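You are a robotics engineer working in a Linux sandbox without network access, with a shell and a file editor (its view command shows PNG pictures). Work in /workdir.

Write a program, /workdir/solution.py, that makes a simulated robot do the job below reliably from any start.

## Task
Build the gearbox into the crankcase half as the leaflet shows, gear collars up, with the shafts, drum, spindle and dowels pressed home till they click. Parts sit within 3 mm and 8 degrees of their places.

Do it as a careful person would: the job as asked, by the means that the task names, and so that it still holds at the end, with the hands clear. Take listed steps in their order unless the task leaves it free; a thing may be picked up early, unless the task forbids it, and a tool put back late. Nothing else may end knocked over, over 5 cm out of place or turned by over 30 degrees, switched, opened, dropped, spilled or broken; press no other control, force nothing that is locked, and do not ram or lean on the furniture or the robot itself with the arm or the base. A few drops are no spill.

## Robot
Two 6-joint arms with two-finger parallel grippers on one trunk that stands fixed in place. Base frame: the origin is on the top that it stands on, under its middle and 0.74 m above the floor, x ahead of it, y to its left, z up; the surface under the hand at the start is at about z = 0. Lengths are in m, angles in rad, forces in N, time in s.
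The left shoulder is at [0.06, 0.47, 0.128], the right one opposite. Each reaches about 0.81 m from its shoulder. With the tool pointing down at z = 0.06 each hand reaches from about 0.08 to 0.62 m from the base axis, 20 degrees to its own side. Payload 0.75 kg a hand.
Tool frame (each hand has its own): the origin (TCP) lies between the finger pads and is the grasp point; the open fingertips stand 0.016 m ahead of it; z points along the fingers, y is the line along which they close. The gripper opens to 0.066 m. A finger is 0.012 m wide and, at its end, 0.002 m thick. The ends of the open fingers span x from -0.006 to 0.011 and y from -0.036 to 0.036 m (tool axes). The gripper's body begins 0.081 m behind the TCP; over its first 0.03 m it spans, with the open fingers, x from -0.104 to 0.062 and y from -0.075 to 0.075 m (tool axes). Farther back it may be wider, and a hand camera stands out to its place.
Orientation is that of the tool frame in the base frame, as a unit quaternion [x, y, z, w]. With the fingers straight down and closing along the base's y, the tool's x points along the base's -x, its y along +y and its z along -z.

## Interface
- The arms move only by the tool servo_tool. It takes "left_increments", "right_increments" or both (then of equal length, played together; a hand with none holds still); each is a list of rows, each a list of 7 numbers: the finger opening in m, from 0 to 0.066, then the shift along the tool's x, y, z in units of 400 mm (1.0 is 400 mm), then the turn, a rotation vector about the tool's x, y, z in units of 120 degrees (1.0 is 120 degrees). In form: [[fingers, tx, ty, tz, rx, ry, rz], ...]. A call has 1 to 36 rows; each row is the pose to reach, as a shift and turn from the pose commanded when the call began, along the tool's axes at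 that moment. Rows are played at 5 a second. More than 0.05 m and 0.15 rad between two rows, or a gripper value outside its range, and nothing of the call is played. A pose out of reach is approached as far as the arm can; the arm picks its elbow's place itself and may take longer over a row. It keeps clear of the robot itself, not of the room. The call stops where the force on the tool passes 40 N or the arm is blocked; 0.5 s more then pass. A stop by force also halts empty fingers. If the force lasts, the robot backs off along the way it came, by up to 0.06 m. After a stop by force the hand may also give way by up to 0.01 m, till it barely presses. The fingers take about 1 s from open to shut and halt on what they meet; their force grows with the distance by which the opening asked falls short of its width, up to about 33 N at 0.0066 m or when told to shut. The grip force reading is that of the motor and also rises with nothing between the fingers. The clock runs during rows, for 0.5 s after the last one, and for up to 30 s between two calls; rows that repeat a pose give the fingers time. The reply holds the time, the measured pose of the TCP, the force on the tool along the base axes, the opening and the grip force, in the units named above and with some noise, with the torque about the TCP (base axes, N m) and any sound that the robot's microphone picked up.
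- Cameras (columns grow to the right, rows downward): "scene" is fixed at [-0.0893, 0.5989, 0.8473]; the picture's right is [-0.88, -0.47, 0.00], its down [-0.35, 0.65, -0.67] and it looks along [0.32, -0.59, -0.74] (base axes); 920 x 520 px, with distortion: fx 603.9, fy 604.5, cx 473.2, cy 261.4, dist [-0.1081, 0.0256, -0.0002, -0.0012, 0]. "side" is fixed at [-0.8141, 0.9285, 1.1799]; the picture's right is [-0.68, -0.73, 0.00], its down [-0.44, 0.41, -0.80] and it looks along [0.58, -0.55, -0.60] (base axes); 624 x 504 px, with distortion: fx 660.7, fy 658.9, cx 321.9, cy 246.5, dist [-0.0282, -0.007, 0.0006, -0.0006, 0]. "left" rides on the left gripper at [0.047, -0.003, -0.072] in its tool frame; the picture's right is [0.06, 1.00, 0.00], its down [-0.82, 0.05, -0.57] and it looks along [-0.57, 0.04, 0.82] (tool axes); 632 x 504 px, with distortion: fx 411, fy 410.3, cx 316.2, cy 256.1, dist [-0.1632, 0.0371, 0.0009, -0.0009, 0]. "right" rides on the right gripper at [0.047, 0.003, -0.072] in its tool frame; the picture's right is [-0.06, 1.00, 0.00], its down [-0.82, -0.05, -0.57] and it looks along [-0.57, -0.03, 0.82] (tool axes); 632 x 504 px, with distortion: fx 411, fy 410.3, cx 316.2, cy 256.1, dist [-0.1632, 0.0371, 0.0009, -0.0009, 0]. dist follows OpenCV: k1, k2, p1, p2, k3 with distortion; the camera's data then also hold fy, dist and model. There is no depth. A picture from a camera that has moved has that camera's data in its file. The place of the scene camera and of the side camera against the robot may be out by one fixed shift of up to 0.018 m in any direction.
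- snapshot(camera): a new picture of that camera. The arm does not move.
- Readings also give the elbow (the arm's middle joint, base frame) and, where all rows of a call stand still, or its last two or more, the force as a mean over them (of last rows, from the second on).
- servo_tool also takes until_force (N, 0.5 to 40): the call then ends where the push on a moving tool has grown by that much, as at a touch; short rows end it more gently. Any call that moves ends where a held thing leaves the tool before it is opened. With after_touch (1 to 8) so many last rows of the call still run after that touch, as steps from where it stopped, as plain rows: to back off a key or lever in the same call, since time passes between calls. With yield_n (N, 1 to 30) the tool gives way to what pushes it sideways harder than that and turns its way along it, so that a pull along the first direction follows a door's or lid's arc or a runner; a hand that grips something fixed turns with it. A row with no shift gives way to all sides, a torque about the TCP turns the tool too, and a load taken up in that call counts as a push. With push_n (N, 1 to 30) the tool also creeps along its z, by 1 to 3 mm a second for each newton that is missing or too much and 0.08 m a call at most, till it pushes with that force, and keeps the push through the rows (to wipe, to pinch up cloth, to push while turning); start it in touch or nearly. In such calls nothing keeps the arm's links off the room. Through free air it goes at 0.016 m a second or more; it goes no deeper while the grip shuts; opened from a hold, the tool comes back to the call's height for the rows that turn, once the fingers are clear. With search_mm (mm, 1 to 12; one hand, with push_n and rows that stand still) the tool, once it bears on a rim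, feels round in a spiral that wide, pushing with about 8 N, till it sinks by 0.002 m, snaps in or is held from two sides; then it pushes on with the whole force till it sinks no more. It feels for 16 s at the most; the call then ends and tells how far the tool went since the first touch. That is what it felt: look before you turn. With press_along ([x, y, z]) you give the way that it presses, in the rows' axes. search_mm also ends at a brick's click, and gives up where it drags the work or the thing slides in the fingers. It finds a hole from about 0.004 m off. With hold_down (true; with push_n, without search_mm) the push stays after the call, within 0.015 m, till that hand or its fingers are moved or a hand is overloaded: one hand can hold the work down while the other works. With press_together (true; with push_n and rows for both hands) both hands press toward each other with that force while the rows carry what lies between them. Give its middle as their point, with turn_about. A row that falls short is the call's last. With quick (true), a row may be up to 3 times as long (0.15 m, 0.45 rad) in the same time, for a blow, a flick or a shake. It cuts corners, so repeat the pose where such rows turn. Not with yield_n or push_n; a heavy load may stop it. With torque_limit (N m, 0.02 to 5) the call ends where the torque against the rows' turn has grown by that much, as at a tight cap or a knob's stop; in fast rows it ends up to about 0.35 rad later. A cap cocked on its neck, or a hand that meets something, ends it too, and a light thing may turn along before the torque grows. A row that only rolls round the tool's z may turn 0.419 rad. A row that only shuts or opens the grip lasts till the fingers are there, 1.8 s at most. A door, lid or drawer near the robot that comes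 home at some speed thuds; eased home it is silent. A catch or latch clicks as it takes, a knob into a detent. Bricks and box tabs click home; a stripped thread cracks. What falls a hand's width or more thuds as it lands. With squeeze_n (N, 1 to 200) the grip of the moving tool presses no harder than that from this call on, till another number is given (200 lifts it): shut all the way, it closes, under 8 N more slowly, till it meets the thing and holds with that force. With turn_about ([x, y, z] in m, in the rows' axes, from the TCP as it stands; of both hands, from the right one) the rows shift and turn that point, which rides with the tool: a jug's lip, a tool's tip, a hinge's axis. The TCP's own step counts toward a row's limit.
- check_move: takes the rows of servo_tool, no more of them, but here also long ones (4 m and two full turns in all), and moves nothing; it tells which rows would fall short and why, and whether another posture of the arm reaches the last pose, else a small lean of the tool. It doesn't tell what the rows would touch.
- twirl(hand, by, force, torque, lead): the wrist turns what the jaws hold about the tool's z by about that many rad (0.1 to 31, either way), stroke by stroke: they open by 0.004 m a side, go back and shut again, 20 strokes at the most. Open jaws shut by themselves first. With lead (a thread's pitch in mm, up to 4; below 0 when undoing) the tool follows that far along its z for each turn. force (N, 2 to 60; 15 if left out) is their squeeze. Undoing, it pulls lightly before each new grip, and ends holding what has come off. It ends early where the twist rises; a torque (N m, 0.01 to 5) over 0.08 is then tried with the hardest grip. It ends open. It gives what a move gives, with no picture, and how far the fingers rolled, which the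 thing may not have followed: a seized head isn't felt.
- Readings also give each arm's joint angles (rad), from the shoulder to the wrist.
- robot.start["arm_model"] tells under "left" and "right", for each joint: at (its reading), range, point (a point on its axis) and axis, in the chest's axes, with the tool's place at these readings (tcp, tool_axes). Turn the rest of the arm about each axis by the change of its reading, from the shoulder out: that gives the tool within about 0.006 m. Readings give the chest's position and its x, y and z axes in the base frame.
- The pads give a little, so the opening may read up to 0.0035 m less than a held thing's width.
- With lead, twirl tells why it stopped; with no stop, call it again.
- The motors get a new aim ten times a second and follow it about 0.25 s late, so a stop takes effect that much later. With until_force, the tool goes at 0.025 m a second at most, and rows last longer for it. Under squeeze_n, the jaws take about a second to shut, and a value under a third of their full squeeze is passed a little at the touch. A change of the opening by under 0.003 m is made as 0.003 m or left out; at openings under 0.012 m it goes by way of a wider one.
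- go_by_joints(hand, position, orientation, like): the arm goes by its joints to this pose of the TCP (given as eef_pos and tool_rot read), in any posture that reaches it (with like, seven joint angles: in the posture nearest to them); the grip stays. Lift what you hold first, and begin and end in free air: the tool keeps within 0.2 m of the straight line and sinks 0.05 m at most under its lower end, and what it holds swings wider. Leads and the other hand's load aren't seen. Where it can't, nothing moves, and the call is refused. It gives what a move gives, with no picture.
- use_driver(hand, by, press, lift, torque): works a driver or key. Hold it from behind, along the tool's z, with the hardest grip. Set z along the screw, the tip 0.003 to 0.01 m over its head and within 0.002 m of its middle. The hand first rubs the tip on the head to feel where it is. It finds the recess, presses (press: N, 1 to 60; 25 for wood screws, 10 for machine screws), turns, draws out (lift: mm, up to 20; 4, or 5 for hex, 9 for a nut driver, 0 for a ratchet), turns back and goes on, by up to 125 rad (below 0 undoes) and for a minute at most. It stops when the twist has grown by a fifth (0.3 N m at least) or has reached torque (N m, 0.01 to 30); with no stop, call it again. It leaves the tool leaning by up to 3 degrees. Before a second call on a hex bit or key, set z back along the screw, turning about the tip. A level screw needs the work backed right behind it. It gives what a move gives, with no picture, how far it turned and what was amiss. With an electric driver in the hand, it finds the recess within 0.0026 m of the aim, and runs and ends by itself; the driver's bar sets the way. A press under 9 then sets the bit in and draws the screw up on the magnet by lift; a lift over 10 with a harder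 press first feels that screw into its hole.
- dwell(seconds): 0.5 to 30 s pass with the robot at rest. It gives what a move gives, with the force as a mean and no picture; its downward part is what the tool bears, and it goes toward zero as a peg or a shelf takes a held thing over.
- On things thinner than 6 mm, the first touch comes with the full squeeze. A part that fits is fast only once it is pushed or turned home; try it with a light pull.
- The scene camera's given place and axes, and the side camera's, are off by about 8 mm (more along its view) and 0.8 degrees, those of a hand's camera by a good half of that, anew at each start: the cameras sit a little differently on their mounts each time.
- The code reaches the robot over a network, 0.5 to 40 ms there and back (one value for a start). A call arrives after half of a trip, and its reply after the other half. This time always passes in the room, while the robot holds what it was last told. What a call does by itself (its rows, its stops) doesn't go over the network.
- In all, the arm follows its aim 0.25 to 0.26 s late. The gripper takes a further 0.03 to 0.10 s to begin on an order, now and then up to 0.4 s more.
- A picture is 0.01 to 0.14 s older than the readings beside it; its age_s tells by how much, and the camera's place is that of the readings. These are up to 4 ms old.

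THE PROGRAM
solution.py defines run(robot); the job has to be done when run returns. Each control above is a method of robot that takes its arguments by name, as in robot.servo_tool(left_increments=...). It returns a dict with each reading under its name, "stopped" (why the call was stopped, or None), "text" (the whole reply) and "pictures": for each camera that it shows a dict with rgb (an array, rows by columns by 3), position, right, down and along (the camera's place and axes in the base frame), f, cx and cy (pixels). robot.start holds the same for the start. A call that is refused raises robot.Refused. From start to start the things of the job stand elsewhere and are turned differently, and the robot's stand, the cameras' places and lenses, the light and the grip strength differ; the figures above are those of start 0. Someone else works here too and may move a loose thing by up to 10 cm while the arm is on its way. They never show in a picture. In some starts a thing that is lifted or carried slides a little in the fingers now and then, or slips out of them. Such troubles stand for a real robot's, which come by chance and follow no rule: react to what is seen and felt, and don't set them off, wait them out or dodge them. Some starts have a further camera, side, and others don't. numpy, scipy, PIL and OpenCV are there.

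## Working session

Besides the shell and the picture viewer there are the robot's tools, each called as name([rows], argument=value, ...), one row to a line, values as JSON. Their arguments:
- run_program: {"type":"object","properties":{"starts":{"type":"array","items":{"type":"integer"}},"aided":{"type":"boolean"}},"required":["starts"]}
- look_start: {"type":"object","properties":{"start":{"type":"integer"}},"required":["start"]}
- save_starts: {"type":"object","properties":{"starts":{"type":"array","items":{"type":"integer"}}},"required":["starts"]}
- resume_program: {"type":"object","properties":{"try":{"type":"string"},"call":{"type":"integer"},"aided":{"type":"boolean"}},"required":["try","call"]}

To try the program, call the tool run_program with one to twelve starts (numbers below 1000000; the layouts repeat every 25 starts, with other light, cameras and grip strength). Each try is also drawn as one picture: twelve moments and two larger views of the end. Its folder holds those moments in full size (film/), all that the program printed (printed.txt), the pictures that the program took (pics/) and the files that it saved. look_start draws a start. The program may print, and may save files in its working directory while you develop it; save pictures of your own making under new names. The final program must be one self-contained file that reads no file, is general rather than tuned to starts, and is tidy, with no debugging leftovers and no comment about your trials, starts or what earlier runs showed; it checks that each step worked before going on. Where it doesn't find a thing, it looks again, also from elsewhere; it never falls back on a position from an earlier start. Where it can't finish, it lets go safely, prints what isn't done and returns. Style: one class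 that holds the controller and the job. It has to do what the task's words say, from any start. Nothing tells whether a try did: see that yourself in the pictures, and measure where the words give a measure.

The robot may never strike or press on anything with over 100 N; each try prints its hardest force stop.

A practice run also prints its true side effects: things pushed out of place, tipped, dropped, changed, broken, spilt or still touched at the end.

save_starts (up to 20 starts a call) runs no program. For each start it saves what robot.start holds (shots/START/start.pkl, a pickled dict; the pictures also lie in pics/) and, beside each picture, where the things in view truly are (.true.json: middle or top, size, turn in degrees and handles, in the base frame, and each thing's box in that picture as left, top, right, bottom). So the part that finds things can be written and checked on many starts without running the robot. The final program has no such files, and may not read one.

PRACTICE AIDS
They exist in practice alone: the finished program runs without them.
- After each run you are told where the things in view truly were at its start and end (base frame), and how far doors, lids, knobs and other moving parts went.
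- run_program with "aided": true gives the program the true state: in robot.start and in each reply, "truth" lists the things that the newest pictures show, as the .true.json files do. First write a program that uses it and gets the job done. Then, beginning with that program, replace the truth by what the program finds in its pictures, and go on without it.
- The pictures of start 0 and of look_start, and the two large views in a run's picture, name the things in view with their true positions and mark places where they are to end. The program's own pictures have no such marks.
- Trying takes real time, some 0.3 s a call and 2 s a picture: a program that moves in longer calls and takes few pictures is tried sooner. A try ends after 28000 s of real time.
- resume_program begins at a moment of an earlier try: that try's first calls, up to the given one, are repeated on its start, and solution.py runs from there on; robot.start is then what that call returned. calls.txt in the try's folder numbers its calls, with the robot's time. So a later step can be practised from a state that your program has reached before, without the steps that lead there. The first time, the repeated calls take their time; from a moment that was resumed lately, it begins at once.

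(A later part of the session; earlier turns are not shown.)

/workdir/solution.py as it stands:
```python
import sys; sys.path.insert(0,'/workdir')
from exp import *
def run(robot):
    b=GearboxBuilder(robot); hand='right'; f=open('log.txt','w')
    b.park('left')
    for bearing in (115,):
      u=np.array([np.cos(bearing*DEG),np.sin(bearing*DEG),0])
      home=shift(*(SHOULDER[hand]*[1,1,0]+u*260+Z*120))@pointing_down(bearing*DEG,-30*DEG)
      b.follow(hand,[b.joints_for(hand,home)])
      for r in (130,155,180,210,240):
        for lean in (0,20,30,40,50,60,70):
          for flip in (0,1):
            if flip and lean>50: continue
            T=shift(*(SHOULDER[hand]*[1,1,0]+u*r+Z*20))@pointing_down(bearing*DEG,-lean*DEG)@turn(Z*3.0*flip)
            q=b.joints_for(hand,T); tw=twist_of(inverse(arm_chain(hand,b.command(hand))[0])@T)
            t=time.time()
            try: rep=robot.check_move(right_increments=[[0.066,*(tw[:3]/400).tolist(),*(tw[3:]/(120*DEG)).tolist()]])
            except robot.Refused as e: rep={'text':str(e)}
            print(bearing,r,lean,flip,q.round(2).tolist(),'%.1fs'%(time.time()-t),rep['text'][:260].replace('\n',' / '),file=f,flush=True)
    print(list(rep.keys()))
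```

```bash
cd /workdir && cut -c1-260 runs/045_start3/log.txt
```

```text
115 130 0 0 [2.01, -0.51, 2.81, 0.0, 0.85, -0.0] 0.5s right hand would fall short: row 1 (row 1: the arm would meet the robot's body; short by 0.404 m and 1.274 rad; no clear posture reaches the last pose from here)
115 130 0 1 [2.01, -0.51, 2.81, 0.0, 0.85, 3.0] 0.2s right hand would fall short: row 1 (row 1: the arm would meet the robot's body; short by 0.403 m and 1.728 rad; no clear posture reaches the last pose from here)
115 130 20 0 [2.01, -0.19, 2.62, -0.0, 1.07, -0.0] 0.2s right hand would fall short: row 1 (row 1: the arm would meet the robot's body; short by 0.404 m and 1.274 rad; no clear posture reaches the last pose from here)
115 130 20 1 [2.01, -0.19, 2.62, -0.0, 1.07, 3.0] 0.2s right hand would fall short: row 1 (row 1: the arm would meet the robot's body; short by 0.404 m and 1.763 rad; no clear posture reaches the last pose from here)
115 130 30 0 [2.01, -0.04, 2.53, -0.0, 1.18, 0.0] 0.2s right hand would fall short: row 1 (row 1: the arm would meet the robot's body; short by 0.404 m and 1.292 rad; no clear posture reaches the last pose from here)
115 130 30 1 [2.01, -0.04, 2.53, -0.0, 1.18, 3.0] 0.3s right hand would fall short: row 1 (row 1: the arm would meet the robot's body; short by 0.404 m and 1.798 rad; no clear posture reaches the last pose from here)
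115 130 40 0 [2.01, 0.1, 2.44, -0.0, 1.3, 0.0] 0.2s right hand would fall short: row 1 (row 1: the arm would meet the robot's body; short by 0.404 m and 1.344 rad; no clear posture reaches the last pose from here)
115 130 40 1 [2.01, 0.1, 2.44, -0.0, 1.3, 3.0] 0.2s right hand would fall short: row 1 (row 1: the arm would meet the robot's body; short by 0.404 m and 1.833 rad; no clear posture reaches the last pose from here)
115 130 50 0 [2.01, 0.24, 2.36, -0.0, 1.41, 0.0] 0.2s right hand would fall short: row 1 (row 1: the arm would meet the robot's body; short by 0.404 m and 1.396 rad; no clear posture reaches the last pose from here)
115 130 50 1 [2.01, 0.24, 2.36, -0.0, 1.41, 3.0] 0.2s right hand would fall short: row 1 (row 1: the arm would meet the robot's body; short by 0.404 m and 1.885 rad; no clear posture reaches the last pose from here)
115 130 60 0 [2.01, 0.37, 2.29, 0.0, 1.53, 0.0] 0.2s right hand would fall short: row 1 (row 1: the arm would meet the robot's body; short by 0.404 m and 1.466 rad; no clear posture reaches the last pose from here)
115 130 70 0 [2.01, 0.5, 2.22, -0.0, 1.64, 0.0] 0.2s right hand would fall short: row 1 (row 1: the arm would meet the robot's body; short by 0.404 m and 1.571 rad; no clear posture reaches the last pose from here)
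115 155 0 0 [2.01, -0.4, 2.73, -0.0, 0.81, 0.0] 0.2s right hand would fall short: row 1 (row 1: the arm would meet the robot's body; short by 0.391 m and 1.274 rad; no clear posture reaches the last pose from here)
115 155 0 1 [2.01, -0.4, 2.73, -0.0, 0.81, 3.0] 0.2s right hand would fall short: row 1 (row 1: the arm would meet the robot's body; short by 0.391 m and 1.728 rad; no clear posture reaches the last pose from here)
115 155 20 0 [2.01, -0.11, 2.53, 0.0, 1.07, 0.0] 0.2s right hand would fall short: row 1 (row 1: the arm would meet the robot's body; short by 0.391 m and 1.274 rad; no clear posture reaches the last pose from here)
115 155 20 1 [2.01, -0.11, 2.53, 0.0, 1.07, 3.0] 0.2s right hand would fall short: row 1 (row 1: the arm would meet the robot's body; short by 0.391 m and 1.763 rad; no clear posture reaches the last pose from here)
115 155 30 0 [2.01, 0.02, 2.44, -0.0, 1.2, 0.0] 0.2s right hand would fall short: row 1 (row 1: the arm would meet the robot's body; short by 0.391 m and 1.292 rad; no clear posture reaches the last pose from here)
115 155 30 1 [2.01, 0.02, 2.44, -0.0, 1.2, 3.0] 0.2s right hand would fall short: row 1 (row 1: the arm would meet the robot's body; short by 0.391 m and 1.798 rad; no clear posture reaches the last pose from here)
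115 155 40 0 [2.01, 0.16, 2.35, -0.0, 1.33, 0.0] 0.2s right hand would fall short: row 1 (row 1: the arm would meet the robot's body; short by 0.391 m and 1.344 rad; no clear posture reaches the last pose from here)
115 155 40 1 [2.01, 0.16, 2.35, -0.0, 1.33, 3.0] 0.2s right hand would fall short: row 1 (row 1: the arm would meet the robot's body; short by 0.391 m and 1.833 rad; no clear posture reaches the last pose from here)
115 155 50 0 [2.01, 0.29, 2.27, -0.0, 1.46, -0.0] 0.2s right hand would fall short: row 1 (row 1: the arm would meet the robot's body; short by 0.391 m and 1.396 rad; no clear posture reaches the last pose from here)
115 155 50 1 [2.01, 0.29, 2.27, -0.0, 1.46, 3.0] 0.3s right hand would fall short: row 1 (row 1: the arm would meet the robot's body; short by 0.391 m and 1.885 rad; no clear posture reaches the last pose from here)
115 155 60 0 [2.01, 0.42, 2.19, 0.0, 1.58, 0.0] 0.3s right hand would fall short: row 1 (row 1: the arm would meet the robot's body; short by 0.391 m and 1.466 rad; no clear posture reaches the last pose from here)
115 155 70 0 [2.01, 0.54, 2.13, -0.0, 1.7, -0.0] 0.2s right hand would fall short: row 1 (row 1: the arm would meet the robot's body; short by 0.391 m and 1.571 rad; no clear posture reaches the last pose from here)
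115 180 0 0 [2.01, -0.3, 2.66, -0.0, 0.78, -0.0] 0.2s right hand would fall short: row 1 (row 1: the arm would meet the robot's body; short by 0.379 m and 1.274 rad; no clear posture reaches the last pose from here)
115 180 0 1 [2.01, -0.3, 2.66, -0.0, 0.78, 3.0] 0.3s right hand would fall short: row 1 (row 1: the arm would meet the robot's body; short by 0.379 m and 1.728 rad; no clear posture reaches the last pose from here)
115 180 20 0 [2.01, -0.04, 2.45, 0.0, 1.08, -0.0] 0.2s right hand would fall short: row 1 (row 1: the arm would meet the robot's body; short by 0.379 m and 1.274 rad; no clear posture reaches the last pose from here)
115 180 20 1 [2.01, -0.04, 2.45, 0.0, 1.08, 3.0] 0.2s right hand would fall short: row 1 (row 1: the arm would meet the robot's body; short by 0.379 m and 1.763 rad; no clear posture reaches the last pose from here)
115 180 30 0 [2.01, 0.09, 2.35, -0.0, 1.23, -0.0] 0.2s right hand would fall short: row 1 (row 1: the arm would meet the robot's body; short by 0.379 m and 1.292 rad; no clear posture reaches the last pose from here)
115 180 30 1 [2.01, 0.09, 2.35, -0.0, 1.23, 3.0] 0.2s right hand would fall short: row 1 (row 1: the arm would meet the robot's body; short by 0.379 m and 1.798 rad; no clear posture reaches the last pose from here)
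115 180 40 0 [2.01, 0.22, 2.26, 0.0, 1.37, -0.0] 0.2s right hand would fall short: row 1 (row 1: the arm would meet the robot's body; short by 0.379 m and 1.344 rad; no clear posture reaches the last pose from here)
115 180 40 1 [2.01, 0.22, 2.26, 0.0, 1.37, 3.0] 0.2s right hand would fall short: row 1 (row 1: the arm would meet the robot's body; short by 0.379 m and 1.833 rad; no clear posture reaches the last pose from here)
115 180 50 0 [2.01, 0.34, 2.17, -0.0, 1.5, -0.0] 0.2s right hand would fall short: row 1 (row 1: the arm would meet the robot's body; short by 0.379 m and 1.396 rad; no clear posture reaches the last pose from here)
115 180 50 1 [2.01, 0.34, 2.17, -0.0, 1.5, 3.0] 0.2s right hand would fall short: row 1 (row 1: the arm would meet the robot's body; short by 0.379 m and 1.885 rad; no clear posture reaches the last pose from here)
115 180 60 0 [2.01, 0.46, 2.09, 0.0, 1.63, 0.0] 0.2s right hand would fall short: row 1 (row 1: the arm would meet the robot's body; short by 0.379 m and 1.466 rad; no clear posture reaches the last pose from here)
115 180 70 0 [2.01, 0.58, 2.02, -0.0, 1.76, -0.0] 0.2s right hand would fall short: row 1 (row 1: the arm would meet the robot's body; short by 0.379 m and 1.571 rad; no clear posture reaches the last pose from here)
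115 210 0 0 [2.01, -0.2, 2.56, 0.0, 0.78, -0.0] 0.2s right hand would fall short: row 1 (row 1: the arm would meet the robot's body; short by 0.367 m and 1.274 rad; no clear posture reaches the last pose from here)
115 210 0 1 [2.01, -0.2, 2.56, 0.0, 0.78, 3.0] 0.2s right hand would fall short: row 1 (row 1: the arm would meet the robot's body; short by 0.367 m and 1.728 rad; no clear posture reaches the last pose from here)
115 210 20 0 [2.01, 0.04, 2.34, 0.0, 1.11, 0.0] 0.2s right hand would fall short: row 1 (row 1: the arm would meet the robot's body; short by 0.367 m and 1.274 rad; no clear posture reaches the last pose from here)
115 210 20 1 [2.01, 0.04, 2.34, 0.0, 1.11, 3.0] 0.3s right hand would fall short: row 1 (row 1: the arm would meet the robot's body; short by 0.367 m and 1.763 rad; no clear posture reaches the last pose from here)
115 210 30 0 [2.01, 0.16, 2.24, -0.0, 1.26, 0.0] 0.2s right hand would fall short: row 1 (row 1: the arm would meet the robot's body; short by 0.367 m and 1.292 rad; no clear posture reaches the last pose from here)
115 210 30 1 [2.01, 0.16, 2.24, -0.0, 1.26, 3.0] 0.3s right hand would fall short: row 1 (row 1: the arm would meet the robot's body; short by 0.367 m and 1.798 rad; no clear posture reaches the last pose from here)
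115 210 40 0 [2.01, 0.28, 2.14, -0.0, 1.41, -0.0] 0.2s right hand would fall short: row 1 (row 1: the arm would meet the robot's body; short by 0.367 m and 1.344 rad; no clear posture reaches the last pose from here)
115 210 40 1 [2.01, 0.28, 2.14, -0.0, 1.41, 3.0] 0.3s right hand would fall short: row 1 (row 1: the arm would meet the robot's body; short by 0.367 m and 1.833 rad; no clear posture reaches the last pose from here)
115 210 50 0 [2.01, 0.4, 2.05, -0.0, 1.56, -0.0] 0.2s right hand would fall short: row 1 (row 1: the arm would meet the robot's body; short by 0.367 m and 1.396 rad; no clear posture reaches the last pose from here)
115 210 50 1 [2.01, 0.4, 2.05, -0.0, 1.56, 3.0] 0.3s right hand would fall short: row 1 (row 1: the arm would meet the robot's body; short by 0.367 m and 1.885 rad; no clear posture reaches the last pose from here)
115 210 60 0 [2.01, 0.52, 1.97, 0.0, 1.7, 0.0] 0.2s right hand would fall short: row 1 (row 1: the arm would meet the robot's body; short by 0.367 m and 1.466 rad; no clear posture reaches the last pose from here)
115 210 70 0 [2.01, 0.63, 1.9, -0.0, 1.83, 0.0] 0.3s right hand would fall short: row 1 (row 1: the arm would meet the robot's body; short by 0.367 m and 1.571 rad; no clear posture reaches the last pose from here)
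115 240 0 0 [2.01, -0.1, 2.46, -0.0, 0.78, -0.0] 0.2s right hand would fall short: row 1 (row 1: the arm would meet the robot's body; short by 0.357 m and 1.274 rad; no clear posture reaches the last pose from here)
115 240 0 1 [2.01, -0.1, 2.46, -0.0, 0.78, 3.0] 0.3s right hand would fall short: row 1 (row 1: the arm would meet the robot's body; short by 0.357 m and 1.728 rad; no clear posture reaches the last pose from here)
115 240 20 0 [2.01, 0.12, 2.23, 0.0, 1.14, -0.0] 0.2s right hand would fall short: row 1 (row 1: the arm would meet the robot's body; short by 0.357 m and 1.274 rad; no clear posture reaches the last pose from here)
115 240 20 1 [2.01, 0.12, 2.23, 0.0, 1.14, 3.0] 0.2s right hand would fall short: row 1 (row 1: the arm would meet the robot's body; short by 0.357 m and 1.763 rad; no clear posture reaches the last pose from here)
115 240 30 0 [2.01, 0.24, 2.12, -0.0, 1.31, -0.0] 0.2s right hand would fall short: row 1 (row 1: the arm would meet the robot's body; short by 0.357 m and 1.292 rad; no clear posture reaches the last pose from here)
115 240 30 1 [2.01, 0.24, 2.12, -0.0, 1.31, 3.0] 0.2s right hand would fall short: row 1 (row 1: the arm would meet the robot's body; short by 0.357 m and 1.798 rad; no clear posture reaches the last pose from here)
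115 240 40 0 [2.01, 0.35, 2.02, -0.0, 1.47, -0.0] 0.2s right hand would fall short: row 1 (row 1: the arm would meet the robot's body; short by 0.357 m and 1.344 rad; no clear posture reaches the last pose from here)
115 240 40 1 [2.01, 0.35, 2.02, -0.0, 1.47, 3.0] 0.2s right hand would fall short: row 1 (row 1: the arm would meet the robot's body; short by 0.357 m and 1.833 rad; no clear posture reaches the last pose from here)
115 240 50 0 [2.01, 0.47, 1.92, 0.0, 1.62, 0.0] 0.2s right hand would fall short: row 1 (row 1: the arm would meet the robot's body; short by 0.357 m and 1.396 rad; no clear posture reaches the last pose from here)
115 240 50 1 [2.01, 0.47, 1.92, 0.0, 1.62, 3.0] 0.2s right hand would fall short: row 1 (row 1: the arm would meet the robot's body; short by 0.357 m and 1.885 rad; no clear posture reaches the last pose from here)
115 240 60 0 [2.01, 0.58, 1.84, 0.0, 1.77, 0.0] 0.2s right hand would fall short: row 1 (row 1: the arm would meet the robot's body; short by 0.357 m and 1.466 rad; no clear posture reaches the last pose from here)
115 240 70 0 [2.01, 0.69, 1.76, -0.0, 1.91, 0.0] 0.2s right hand would fall short: row 1 (row 1: the arm would meet the robot's body; short by 0.357 m and 1.571 rad; no clear posture reaches the last pose from here)
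```

```bash
cd /workdir && cp tmp/devwrap.py solution.py && cat solution.py && wc -l gearbox.py && sed -n 1,420p gearbox.py
```

```text
import sys; sys.path.insert(0,'/workdir')
from exp import *
def run(robot): main(robot)
1797 gearbox.py
"""Builds the gearbox into the crankcase half, in the leaflet's order.

Lengths are in millimetres, angles in radians, and poses are 4 x 4 matrices in the base frame.
"""
from contextlib import suppress
from itertools import product
from types import SimpleNamespace as Record

import cv2
import numpy as np
from scipy.ndimage import map_coordinates
from scipy.optimize import least_squares, linear_sum_assignment
from scipy.spatial import KDTree

DEG = np.pi / 180
X, Y, Z = np.eye(3)


# ---------------------------------------------------------------- poses

def shift(x=0.0, y=0.0, z=0.0):
    pose = np.eye(4)
    pose[:3, 3] = x, y, z
    return pose


def turn(rotation_vector):
    pose = np.eye(4)
    pose[:3, :3] = cv2.Rodrigues(np.asarray(rotation_vector, float))[0]
    return pose


def motion(twist):
    """The pose for a shift and a rotation vector."""
    pose = turn(twist[3:])
    pose[:3, 3] = twist[:3]
    return pose


def twist_of(pose):
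    rotation = pose[:3, :3]
    axis = np.array([rotation[2, 1] - rotation[1, 2], rotation[0, 2] - rotation[2, 0],
                     rotation[1, 0] - rotation[0, 1]]) / 2
    sine, cosine = np.linalg.norm(axis), (np.trace(rotation) - 1) / 2
    if cosine < -0.99:
        return np.r_[pose[:3, 3], cv2.Rodrigues(rotation)[0].ravel()]
    return np.r_[pose[:3, 3], axis * (np.arctan2(sine, cosine) / max(sine, 1e-12))]


def inverse(pose):
    result = np.eye(4)
    result[:3, :3] = pose[:3, :3].T
    result[:3, 3] = -pose[:3, 3] @ pose[:3, :3]
    return result


def carry(pose, points):
    return np.asarray(points, float) @ pose[:3, :3].T + pose[:3, 3]


def unit(vectors):
    return vectors / np.maximum(np.linalg.norm(vectors, axis=-1, keepdims=True), 1e-12)


def pointing_down(heading=0.0, lean=0.0):
    """The tool's attitude; with a lean above zero the fingertips lead along the heading."""
    return turn(Z * heading) @ turn(Y * (np.pi - lean))


# ---------------------------------------------------------------- the arms

SIDE = {"left": -1, "right": 1}
OTHER = {"left": "right", "right": "left"}
SHOULDER = {"left": np.array([60.0, 470.0, 127.9]), "right": np.array([60.0, -470.0, 127.9])}
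UPPER_ARM, FOREARM, WRIST_TO_TCP = np.array([59.5, 0.0, 300.0]), 300.0, 199.7
JOINT_RANGE = np.array([[-3.05, -1.81, 0.30, -3.05, 0.20, -3.05], [1.34, 1.22, 3.10, 3.05, 2.19, 3.05]])
JOINT_PLAY = np.array([4.5, 2.0, 3.0, 2.0, 1.5, 3.0]) * 1e-3
JOINT_PLAY_BY_LOAD = np.array([0.0, 1.05, 0.0, 0.0, 0.0, 0.0]) * 1e-3
JOINT_SAG = np.array([0.0, 2.4, 2.6, 6.0, 2.0, 0.0]) * 1e-3
JOINT_STIFFNESS = np.array([70.0, 200.0, 220.0, 45.0, 75.0, 24.0])
CAMERA_MOUNT = {"left": motion(np.r_[47.0, -3.4, -71.3, np.array([-28.04, -26.46, 83.54]) * DEG]),
                "right": motion(np.r_[46.9, 2.5, -71.7, np.array([-26.82, -28.52, 90.14]) * DEG])}


def arm_chain(hand, joints):
    """The tool's pose, and a point on each joint's axis with that axis."""
    axes = np.array([Z * SIDE[hand], Y, Y, Z * SIDE[hand], Y, Z * SIDE[hand]])
    links = (SHOULDER[hand], np.zeros(3), UPPER_ARM, Z * FOREARM, np.zeros(3), np.zeros(3))
    pose, points, directions = np.eye(4), [], []
    for link, axis, angle in zip(links, axes, joints):
        pose = pose @ motion(np.r_[link, axis * angle])
        points.append(pose[:3, 3])
        directions.append(pose[:3, :3] @ axis)
    return pose @ shift(z=WRIST_TO_TCP), np.array(points), np.array(directions)


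def arm_joints(hand, pose):
    """The elbow-up joint angles for a tool pose; a pose out of reach gives a stretched elbow."""
    wrist = pose[:3, 3] - WRIST_TO_TCP * pose[:3, 2] - SHOULDER[hand]
    upper, crook = np.linalg.norm(UPPER_ARM), np.arctan2(UPPER_ARM[0], UPPER_ARM[2])
    bearing = np.arctan2(wrist[1], wrist[0])
    bend = np.arccos(np.clip((wrist @ wrist - upper ** 2 - FOREARM ** 2) / (2 * upper * FOREARM), -1, 1))
    pitch = (np.arctan2(np.hypot(wrist[0], wrist[1]), wrist[2])
             - np.arctan2(FOREARM * np.sin(bend), upper + FOREARM * np.cos(bend)))
    rest = (turn(Z * bearing) @ turn(Y * (pitch + bend))).T @ pose
    side = SIDE[hand]
    return np.array([bearing * side, pitch - crook, bend + crook, np.arctan2(rest[1, 2], rest[0, 2]) * side,
                     np.arccos(np.clip(rest[2, 2], -1, 1)), np.arctan2(rest[2, 1], -rest[2, 0]) * side])


def within_reach(hand, pose):
    """The pose, drawn toward the shoulder at its own height if it lies too far out."""
    wrist = pose[:3, 3] - WRIST_TO_TCP * pose[:3, 2] - SHOULDER[hand]
    spread = np.hypot(wrist[0], wrist[1])
    excess = max(0.0, 1 - np.sqrt(max(598 ** 2 - wrist[2] ** 2, 1.0)) / spread)
    return shift(*(-excess * wrist[:2])) @ pose


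def joint_margin(joints):
    """How far the joints are from their limits, and the upper arm from leaning out over the stand's side."""
    return min((joints - JOINT_RANGE[0]).min(), (JOINT_RANGE[1] - joints).min(),
               0.19 + np.sin(joints[1]) * np.sin(joints[0]))


def sag_and_play(hand, joints):
    """How far the arm's weight turns each joint, and how far a motor must lead its joint to overcome friction."""
    tool, points, axes = arm_chain(hand, joints)
    torque = np.zeros(6)
    for mass, centre, carried_by in ((0.8, 0.3 * points[1] + 0.7 * points[2], 2),
                                     (0.9, 0.5 * (points[2] + points[3]), 3),
                                     (0.9, carry(tool, [-10, 0, -125]), 6)):
        lever = centre - points[:carried_by]
        torque[:carried_by] += 9.81e-3 * mass * (lever[:, 0] * axes[:carried_by, 1] - lever[:, 1] * axes[:carried_by, 0])
    return JOINT_SAG * torque, JOINT_PLAY + JOINT_PLAY_BY_LOAD * abs(torque)


# ---------------------------------------------------------------- shapes

def disc(radius, bottom, top, x=0.0, y=0.0):
    """A solid is an upright prism: centre, yaw, half length, half width, corner radius, bottom, top."""
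    return x, y, 0.0, 0.0, 0.0, radius, bottom, top


def block(start, end, width, bottom, top):
    (x, y), (dx, dy) = np.add(start, end) / 2, np.subtract(end, start)
    return x, y, np.arctan2(dy, dx), np.hypot(dx, dy) / 2, width / 2, 0.0, bottom, top


def wall(corners, width, bottom, top):
    return [block(start, end, width, bottom, top) for start, end in zip(corners, corners[1:])]


def distances(solids, points):
    """The signed distance from each point to the nearest of the solids."""
    x, y, yaw, length, width, radius, bottom, top = np.asarray(solids, np.float32).T
    points = np.asarray(points, np.float32)
    dx, dy = points[..., :1] - x, points[..., 1:2] - y
    along = abs(dx * np.cos(yaw) + dy * np.sin(yaw)) - length
    across = abs(dy * np.cos(yaw) - dx * np.sin(yaw)) - width
    flat = np.hypot(np.maximum(along, 0), np.maximum(across, 0)) + np.minimum(np.maximum(along, across), 0) - radius
    tall = np.maximum(points[..., 2:] - top, bottom - points[..., 2:])
    return (np.hypot(np.maximum(flat, 0), np.maximum(tall, 0)) + np.minimum(np.maximum(flat, tall), 0)).min(-1)


def outline(solid, spacing):
    """Points round a solid's footprint, and their outward normals."""
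    x, y, yaw, length, width, radius = solid[:6]
    if radius:
        angles = np.linspace(0, 2 * np.pi, int(2 * np.pi * radius / spacing) + 4, endpoint=False)
        normals = np.c_[np.cos(angles), np.sin(angles), 0 * angles]
        return [x, y, 0] + radius * normals, normals
    corners = np.array([[1, 1, 0], [-1, 1, 0], [-1, -1, 0], [1, -1, 0]]) * [length, width, 0]
    sides = [np.linspace(a, b, int(np.linalg.norm(b - a) / spacing) + 1, endpoint=False)
             for a, b in zip(corners, np.roll(corners, -1, 0))]
    normals = np.concatenate([np.tile(normal, (len(side), 1)) for side, normal in zip(sides, (Y, -X, -Y, X))])
    return carry(shift(x, y) @ turn(Z * yaw), np.concatenate(sides)), carry(turn(Z * yaw), normals)


def skin(solids, spacing):
    """Points on the sides of the solids."""
    return np.concatenate([outline(solid, spacing)[0] + Z * height for solid in solids
                           for height in np.linspace(solid[6], solid[7], int((solid[7] - solid[6]) / spacing) + 2)])


def finger_slice(z):
    """The finger's extent along the tool's x and, from its pad outward, along y."""
    sections = np.array([[-72, -30, 24, 8, 30], [-50, -33, 29, 7, 27], [-20, -20, 18, 3.5, 18],
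                         [0, -11, 13, 1, 10], [16, -4.5, 9.5, 0, 2.5]])
    return [np.interp(z, sections[:, 0], column) for column in sections[:, 1:].T]


def finger_skin():
    slices = []
    for z in (16, 13, 10, 6, 2, -2, -7, -12, -18, -25, -32, -40, -48, -56, -64, -72):
        back, front, inner, outer = finger_slice(z)
        middle = (inner + outer) / 2
        slices.append(outline(block((back, middle), (front, middle), outer - inner, z, z), 4.5 - z / 16)[0] + Z * z)
    return np.concatenate(slices)


FINGER = finger_skin()
FINGER_FACE = np.array([[x, 0, z] for z in np.arange(-24, 16.1, 1.0) for x in np.linspace(*finger_slice(z)[:2], 12)])
HAND_BODY = np.concatenate([
    skin([block((-38, 0), (30, 0), 158, -108, -71), block((20, 0), (64, 0), 26, -125, -68),
          block((-122, 0), (-45, 0), 58, -150, -87), block((-18, 0), (10, 0), 130, -72, -71),
          block((-100, 0), (-65, 0), 20, -88, -87)], 13),
    skin([block((-52, 0), (32, 0), 76, -235, -110)], 24)])


def hand_skin(*openings):
    finger = np.concatenate([FINGER + Y * opening / 2 for opening in openings])
    return np.concatenate([finger, finger * [1, -1, 1], HAND_BODY])


def pinch_pose(x, y, low, high, attitude):
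    """The tool pose whose pads reach down to `low` and, up to `high`, are centred on the place."""
    face = carry(attitude, FINGER_FACE)
    lowest = face[:, 2].min()
    centre = face[face[:, 2] <= lowest + high - low].mean(0)
    return shift(x - centre[0], y - centre[1], low - lowest) @ attitude


# ---------------------------------------------------------------- the parts

UNSEEN, BENCH, RED, STEEL, BROWN, YELLOW = range(6)


def model(kind, colour, solids, profiles=(), body=None, bore=0.0):
    """A part as it stands when built in, with its origin on its axis at its foot.

    `solids` are what it bumps with. In a picture it shows its `profiles` and the upright edges of its `body`,
    which can be seen through within the radius `bore`.
    """
    points = skin(solids, 6)
    corners = [np.concatenate([outline(solid, 3)[0] + Z * height for height in solid[6:]]) for solid in solids]
    return Record(kind=kind, colour=colour, solids=np.array(solids), skin=points, corners=corners,
                  body=np.array(body or solids), bore=bore, profiles=profiles, middle=((points.min(0) + points.max(0)) / 2).round(),
                  height=max(solid[7] for solid in solids), radius=max(solid[5] for solid in solids))


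def rings(*circles, centre=(0, 0)):
    """Profiles for radii and heights. A profile is a closed line of corners, anticlockwise, with its bottom and top."""
    angles = np.linspace(0, 2 * np.pi, 41)
    return [(centre + radius * np.c_[np.cos(angles), np.sin(angles)], height, height) for radius, height in circles]


def rectangle(length, width, bottom, top):
    return np.array([(1, 1), (-1, 1), (-1, -1), (1, -1), (1, 1)]) * [length / 2, width / 2], bottom, top


def gear(diameter, height):
    radius, collar = diameter / 2, disc(12, 10, height)
    grooves = [(radius - inset, 10) for inset in (3.0, 4.2) if radius > 17]
    return model("gear", STEEL, [disc(radius, 0, 10), collar],
                 rings((7.6, height), (12, height), (12, 10), (radius + 1.8, 10), *grooves), [collar])


def shaft(colour, solids, circles):
    return model("shaft", colour, [disc(6, 0, 11.5), *solids], rings((5.9, 0), *circles))


PRONG = [(47, 14.7), (39, 14.7), (30.5, 11), (25.5, 3)]
FORK_SIDE = np.array([(28.7, 3), (31.5, 9), (38, 12.7), (47.8, 12.8), (47.8, 16.8), (40.5, 17.2), (36, 16.3),
                      (29, 12.2), (24.5, 6), (6, 6)])
FORK_PROFILE = np.r_[FORK_SIDE[::-1] * [1, -1], FORK_SIDE], 0, 4
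PINION_TEETH = [(radius, (18 * tooth + flank) * DEG) for tooth in range(21)
                for radius, flank in ((13.3, -5.8), (16.4, -2.5), (16.4, 2.5), (13.3, 5.8))][:81]
PINION_PROFILE = np.array([(radius * np.cos(angle), radius * np.sin(angle)) for radius, angle in PINION_TEETH]), 10, 10
SHAFT_TIP = [disc(6.7, 78, 85), disc(5.6, 86.5, 89)]
MODELS = {
    "mainshaft": shaft(STEEL, [disc(10.1, 11.5, 27.5), disc(7.3, 27.5, 78), *SHAFT_TIP],
                       [(10.1, 21.5), (10.1, 27.5), (6.7, 78), (5, 89)]),
    "countershaft": shaft(STEEL, [disc(7.3, 11.5, 78), *SHAFT_TIP], [(7.2, 11.5), (6.7, 78), (5, 89)]),
    "kick spindle": shaft(BROWN, [disc(12.2, 11.5, 15), disc(7.5, 15, 102.5), disc(5.5, 102.5, 104.5)],
                          [(12.2, 11.5), (12, 15), (7.5, 15), (7.5, 102.5), (5.5, 104.5)]),
    "largest countershaft gear": gear(58, 16),
    "large countershaft gear": gear(52, 16),
    "small countershaft gear": gear(46, 16),
    "smallest countershaft gear": gear(37, 13),
    "small mainshaft gear": gear(26, 16),
    "medium mainshaft gear": gear(32, 16),
    "large mainshaft gear": gear(42, 13),
    "kick pinion": model("gear", BROWN, [disc(14.5, 0, 10)], [*rings((7.6, 10)), PINION_PROFILE], [disc(12.6, 0, 10)]),
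    "shift fork": model("fork", YELLOW, [disc(8, 0, 16), block((5, 0), (27, 0), 11.5, 0, 4), *wall(PRONG, 4.3, 0, 4),
                                           *wall(np.multiply(PRONG, [1, -1]), 4.3, 0, 4)],
                        [*rings((5.3, 16), (8, 16), (8, 0)), FORK_PROFILE], [disc(8, 0, 16)]),
    "thrust washer": model("washer", STEEL, [disc(13, 0, 2)], rings((7.7, 2), (13, 2), (13, 0))),
    "shift drum": model("drum", STEEL, [disc(6, 0, 12), disc(15, 12, 68), disc(6, 68, 80)],
                        rings((5, 0), (6, 1), (6, 12), (15, 12.5), (15, 67.5), (6, 68), (6, 79), (5, 80)),
                        [disc(6, 1, 12), disc(15, 12.5, 67.5), disc(6, 68, 79)]),
    "oil strainer": model("strainer", STEEL, [block((-18, 0), (18, 0), 5, 0, 34)],
                          [rectangle(36, 5, 0, 34), rectangle(26, 0.1, 4.5, 4.5)], bore=14),
    "case dowel": model("dowel", STEEL, [disc(5, 0, 24)], rings((3.4, 0), (4, 0), (5, 1), (5, 23), (4, 24), (3.4, 24)),
                        [disc(5, 1, 23)], 3.5)}

MAIN, COUNTER, RAIL, SPINDLE, DRUM = (0, 0), (0, -40), (35.7, -20), (-23.7, -77.8), (63, -20)
DOWELS = (-50, 72), (52, -94)


def stage(name, place, seat, entry, drops=(0,), yaw=0.0):
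    """A part's place in the case, the heights of its foot when seated and when entering, and where it may be let go."""
    return Record(name=name, seat=shift(*place, seat) @ turn(Z * yaw * DEG), entry=entry, drops=drops)


STAGES = (
    stage("countershaft", COUNTER, 28.5, 40, (0, 3)), stage("mainshaft", MAIN, 28.5, 40, (0, 3)),
    stage("largest countershaft gear", COUNTER, 40, 117.5, (0, 8, 16)),
    stage("small mainshaft gear", MAIN, 56, 117.5, (0, 8)), stage("large countershaft gear", COUNTER, 56, 117.5, (0, 8)),
    stage("shift fork", RAIL, 66, 106.5, yaw=-150.7),
    stage("medium mainshaft gear", MAIN, 72, 117.5, (0, 8)), stage("small countershaft gear", COUNTER, 72, 117.5, (0, 8)),
    stage("shift fork", RAIL, 82, 106.5, yaw=150.7),
    stage("large mainshaft gear", MAIN, 88, 117.5, (0, 6)), stage("smallest countershaft gear", COUNTER, 88, 117.5, (0, 6)),
    stage("thrust washer", MAIN, 101, 117.5, (1, 4)), stage("thrust washer", COUNTER, 101, 117.5, (1, 4)),
    stage("kick spindle", SPINDLE, 28.5, 40, (0, 3)), stage("shift drum", DRUM, 28.5, 40, (0, 3)),
    stage("kick pinion", SPINDLE, 45, 133, (0, 8, 16, 26)), stage("oil strainer", (-43, 22), 27, 44, (0, 5), 90),
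    stage("case dowel", DOWELS[0], 45, 55, (0, 2, 4)), stage("case dowel", DOWELS[1], 45, 55, (0, 2, 4)))
PRESSED = ("shaft", "drum", "dowel")
# For each kind of part: the depth at which it is surely in, and the forces that feel it in.
ENTRY = {"shaft": (5, (4, 7, 10)), "drum": (5, (4, 7, 10)), "dowel": (4, (4, 6, 8)), "fork": (7, (4, 7, 9)),
         "strainer": (5, (3, 5, 7)), "gear": (8, (2, 4, 5)), "washer": (7, (1, 2, 3))}

RIM = [(-59, -75), (-60, 0), (-56, 50), (-47, 85), (-30, 106), (0, 114), (30, 108), (48, 90), (55, 60), (63, 30),
       (82, 5), (87, -20), (81, -55), (62, -86), (35, -100), (-10, -111), (-40, -104), (-54, -92), (-59, -75)]
CASE = [block((-80, -2.5), (110, -2.5), 265, 0, 8), block((-55, -5), (50, -5), 190, 0, 22), *wall(RIM, 9, 0, 54),
        disc(19.5, 0, 40, *MAIN), disc(19.5, 0, 40, *COUNTER), disc(33.5, 0, 39, 6, 72), disc(12, 0, 40, *SPINDLE),
        disc(12, 0, 40, *DRUM), *(disc(10, 0, 55, *place) for place in DOWELS), disc(7, 0, 66, *RAIL), disc(5, 0, 106.5, *RAIL),
        block((-43.2, 0), (-43.2, 8), 13, 0, 44), block((-43.2, 36), (-43.2, 44), 13, 0, 44),
        *(disc(7, 0, 54, *lug) for lug in ((-62, 33), (-62, -77), (-12, -113), (75, -58), (87, 2), (55, 72), (42, 101), (-14, 114))),
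        *(disc(8, 0, 15, x, y) for x in (-68, 98) for y in (-123, 118))]
ROBOT = [disc(54, 0, 65), disc(42, 0, 130), disc(28, 0, 260, -20),
         *(disc(radius, 0, top, *SHOULDER[hand][:2]) for hand in SIDE for radius, top in ((108, 16), (72, 90), (64, 200)))]
RACKS = (
    Record(length=213, width=46, ribs=[],
           slots=(("mainshaft", shift(-80.5, 0, 6)), ("countershaft", shift(-30.5, 0, 6)), ("kick spindle", shift(79.5, 0, 6)))),
    Record(length=136, width=90, ribs=[block((-29, 11), (-29, 43), 7, 0, 24), block((27, 11), (27, 43), 7, 0, 24),
                                       block((14, -21), (60, -21), 18, 0, 24)],
           slots=(("thrust washer", shift(-29, 27, 24)), ("thrust washer", shift(27, 27, 24)), ("oil strainer", shift(37, -21, 16)))))
RACK_TOP = 16.0


# ---------------------------------------------------------------- pictures

def project(view, points):
    local = carry(inverse(view.camera), points)
    depth = np.maximum(local[..., 2], 1.0)
    x, y = np.clip(local[..., 0] / depth, -1.4, 1.4), np.clip(local[..., 1] / depth, -1.4, 1.4)
    k1, k2, p1, p2 = view.distortion[:4]
    r2 = x * x + y * y
    gain = 1 + k1 * r2 + k2 * r2 * r2
    bent = np.stack([x * gain + 2 * p1 * x * y + p2 * (r2 + 2 * x * x),
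                     y * gain + p1 * (r2 + 2 * y * y) + 2 * p2 * x * y], -1)
    return bent * view.focal + view.centre


def sight_lines(view, pixels):
    matrix = np.array([[view.focal[0], 0, view.centre[0]], [0, view.focal[1], view.centre[1]], [0, 0, 1]])
    flat = cv2.undistortPointsIter(np.asarray(pixels, float).reshape(-1, 1, 2), matrix, view.distortion,
                                   None, None, (cv2.TERM_CRITERIA_COUNT, 12, 0)).reshape(-1, 2)
    return np.c_[flat, np.ones(len(flat))] @ view.camera[:3, :3].T


def onto_level(view, pixels, height):
    lines, eye = sight_lines(view, pixels), view.camera[:3, 3]
    return eye + lines * ((height - eye[2]) / np.minimum(lines[:, 2], -1e-3))[:, None]


def sample(image, pixels):
    return map_coordinates(image, [pixels[..., 1], pixels[..., 0]], order=1, mode="nearest")


def colour_channels(rgb):
    red, green, blue = cv2.split(cv2.GaussianBlur(rgb.astype(np.float32), (0, 0), 0.7))
    return {"light": np.log((red + green + blue) / 3 + 8), "red": 2 * (red - green) / (red + green + 16),
            "blue": 2 * (blue - red) / (blue + red + 16)}


def finger_mask(view):
    mask = np.zeros(view.rgb.shape[:2], np.uint8)
    camera = Record(**{**vars(view), "camera": inverse(view.tool) @ view.camera})
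    for side in (1, -1):
        finger = (FINGER[FINGER[:, 2] > -58] + Y * (view.width / 2 - 0.3)) * [1, side, 1]
        cv2.fillConvexPoly(mask, cv2.convexHull(project(camera, finger).astype(np.int32)), 1)
    return cv2.dilate(mask, np.ones((5, 5), np.uint8)) > 0


def edge_field(view):
    """Edge strength and direction at each pixel, as a complex number of twice the normal's angle."""
    if not hasattr(view, "edges"):
        field = 0
        for name, gain in (("light", 1.0), ("red", 1.3), ("blue", 1.6)):
            smooth = cv2.GaussianBlur(view.channels[name], (0, 0), 0.5 if name == "light" else 0.9)
            field = field + (gain / 8 * (cv2.Sobel(smooth, -1, 1, 0) + 1j * cv2.Sobel(smooth, -1, 0, 1))) ** 2
        view.hidden = finger_mask(view)
        view.edges = np.where(view.hidden, 0, field).astype(np.complex64)
    return view.edges


def visible_edges(view, shape, pose, spacing):
    """Points on the part's edges that the camera can see, in the part's frame, with their picture normals."""
    eye, points, tangents = carry(inverse(pose), view.camera[:3, 3]), [], []
    for solid in shape.body:
        x, y, _, _, _, radius, bottom, top = solid
        if radius:
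            tangent = np.arccos(min(1.0, radius / np.hypot(eye[0] - x, eye[1] - y)))
            angles = np.arctan2(eye[1] - y, eye[0] - x) + np.array([-tangent, tangent])
            posts = np.c_[x + radius * np.cos(angles), y + radius * np.sin(angles), [0, 0]]
        else:
            posts = outline(solid, np.inf)[0]
        heights = np.arange(bottom + spacing, top - spacing / 2, spacing)[:, None] if top - bottom > 2.5 else np.zeros((0, 1))
        points += [post + heights * Z for post in posts]
        tangents += [np.tile(Z, (len(posts) * len(heights), 1))]
    for corners, bottom, top in shape.profiles:
        lengths = np.r_[0, np.cumsum(np.linalg.norm(np.diff(corners, axis=0), axis=1))]
        marks = np.linspace(0.2, lengths[-1] - 0.2, int(lengths[-1] / spacing) + 8)
        rim, before, after = (np.c_[np.interp(at, lengths, corners[:, 0]), np.interp(at, lengths, corners[:, 1]), 0 * at]
                              for at in (marks, marks - 0.2, marks + 0.2))
        directions = unit(after - before)
        facing = (((eye - rim) * np.cross(directions, Z)).sum(1) > 0) & (bottom < top)
        points += [rim + Z * top, rim[facing] + Z * bottom]
        tangents += [directions, directions[facing]]
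```

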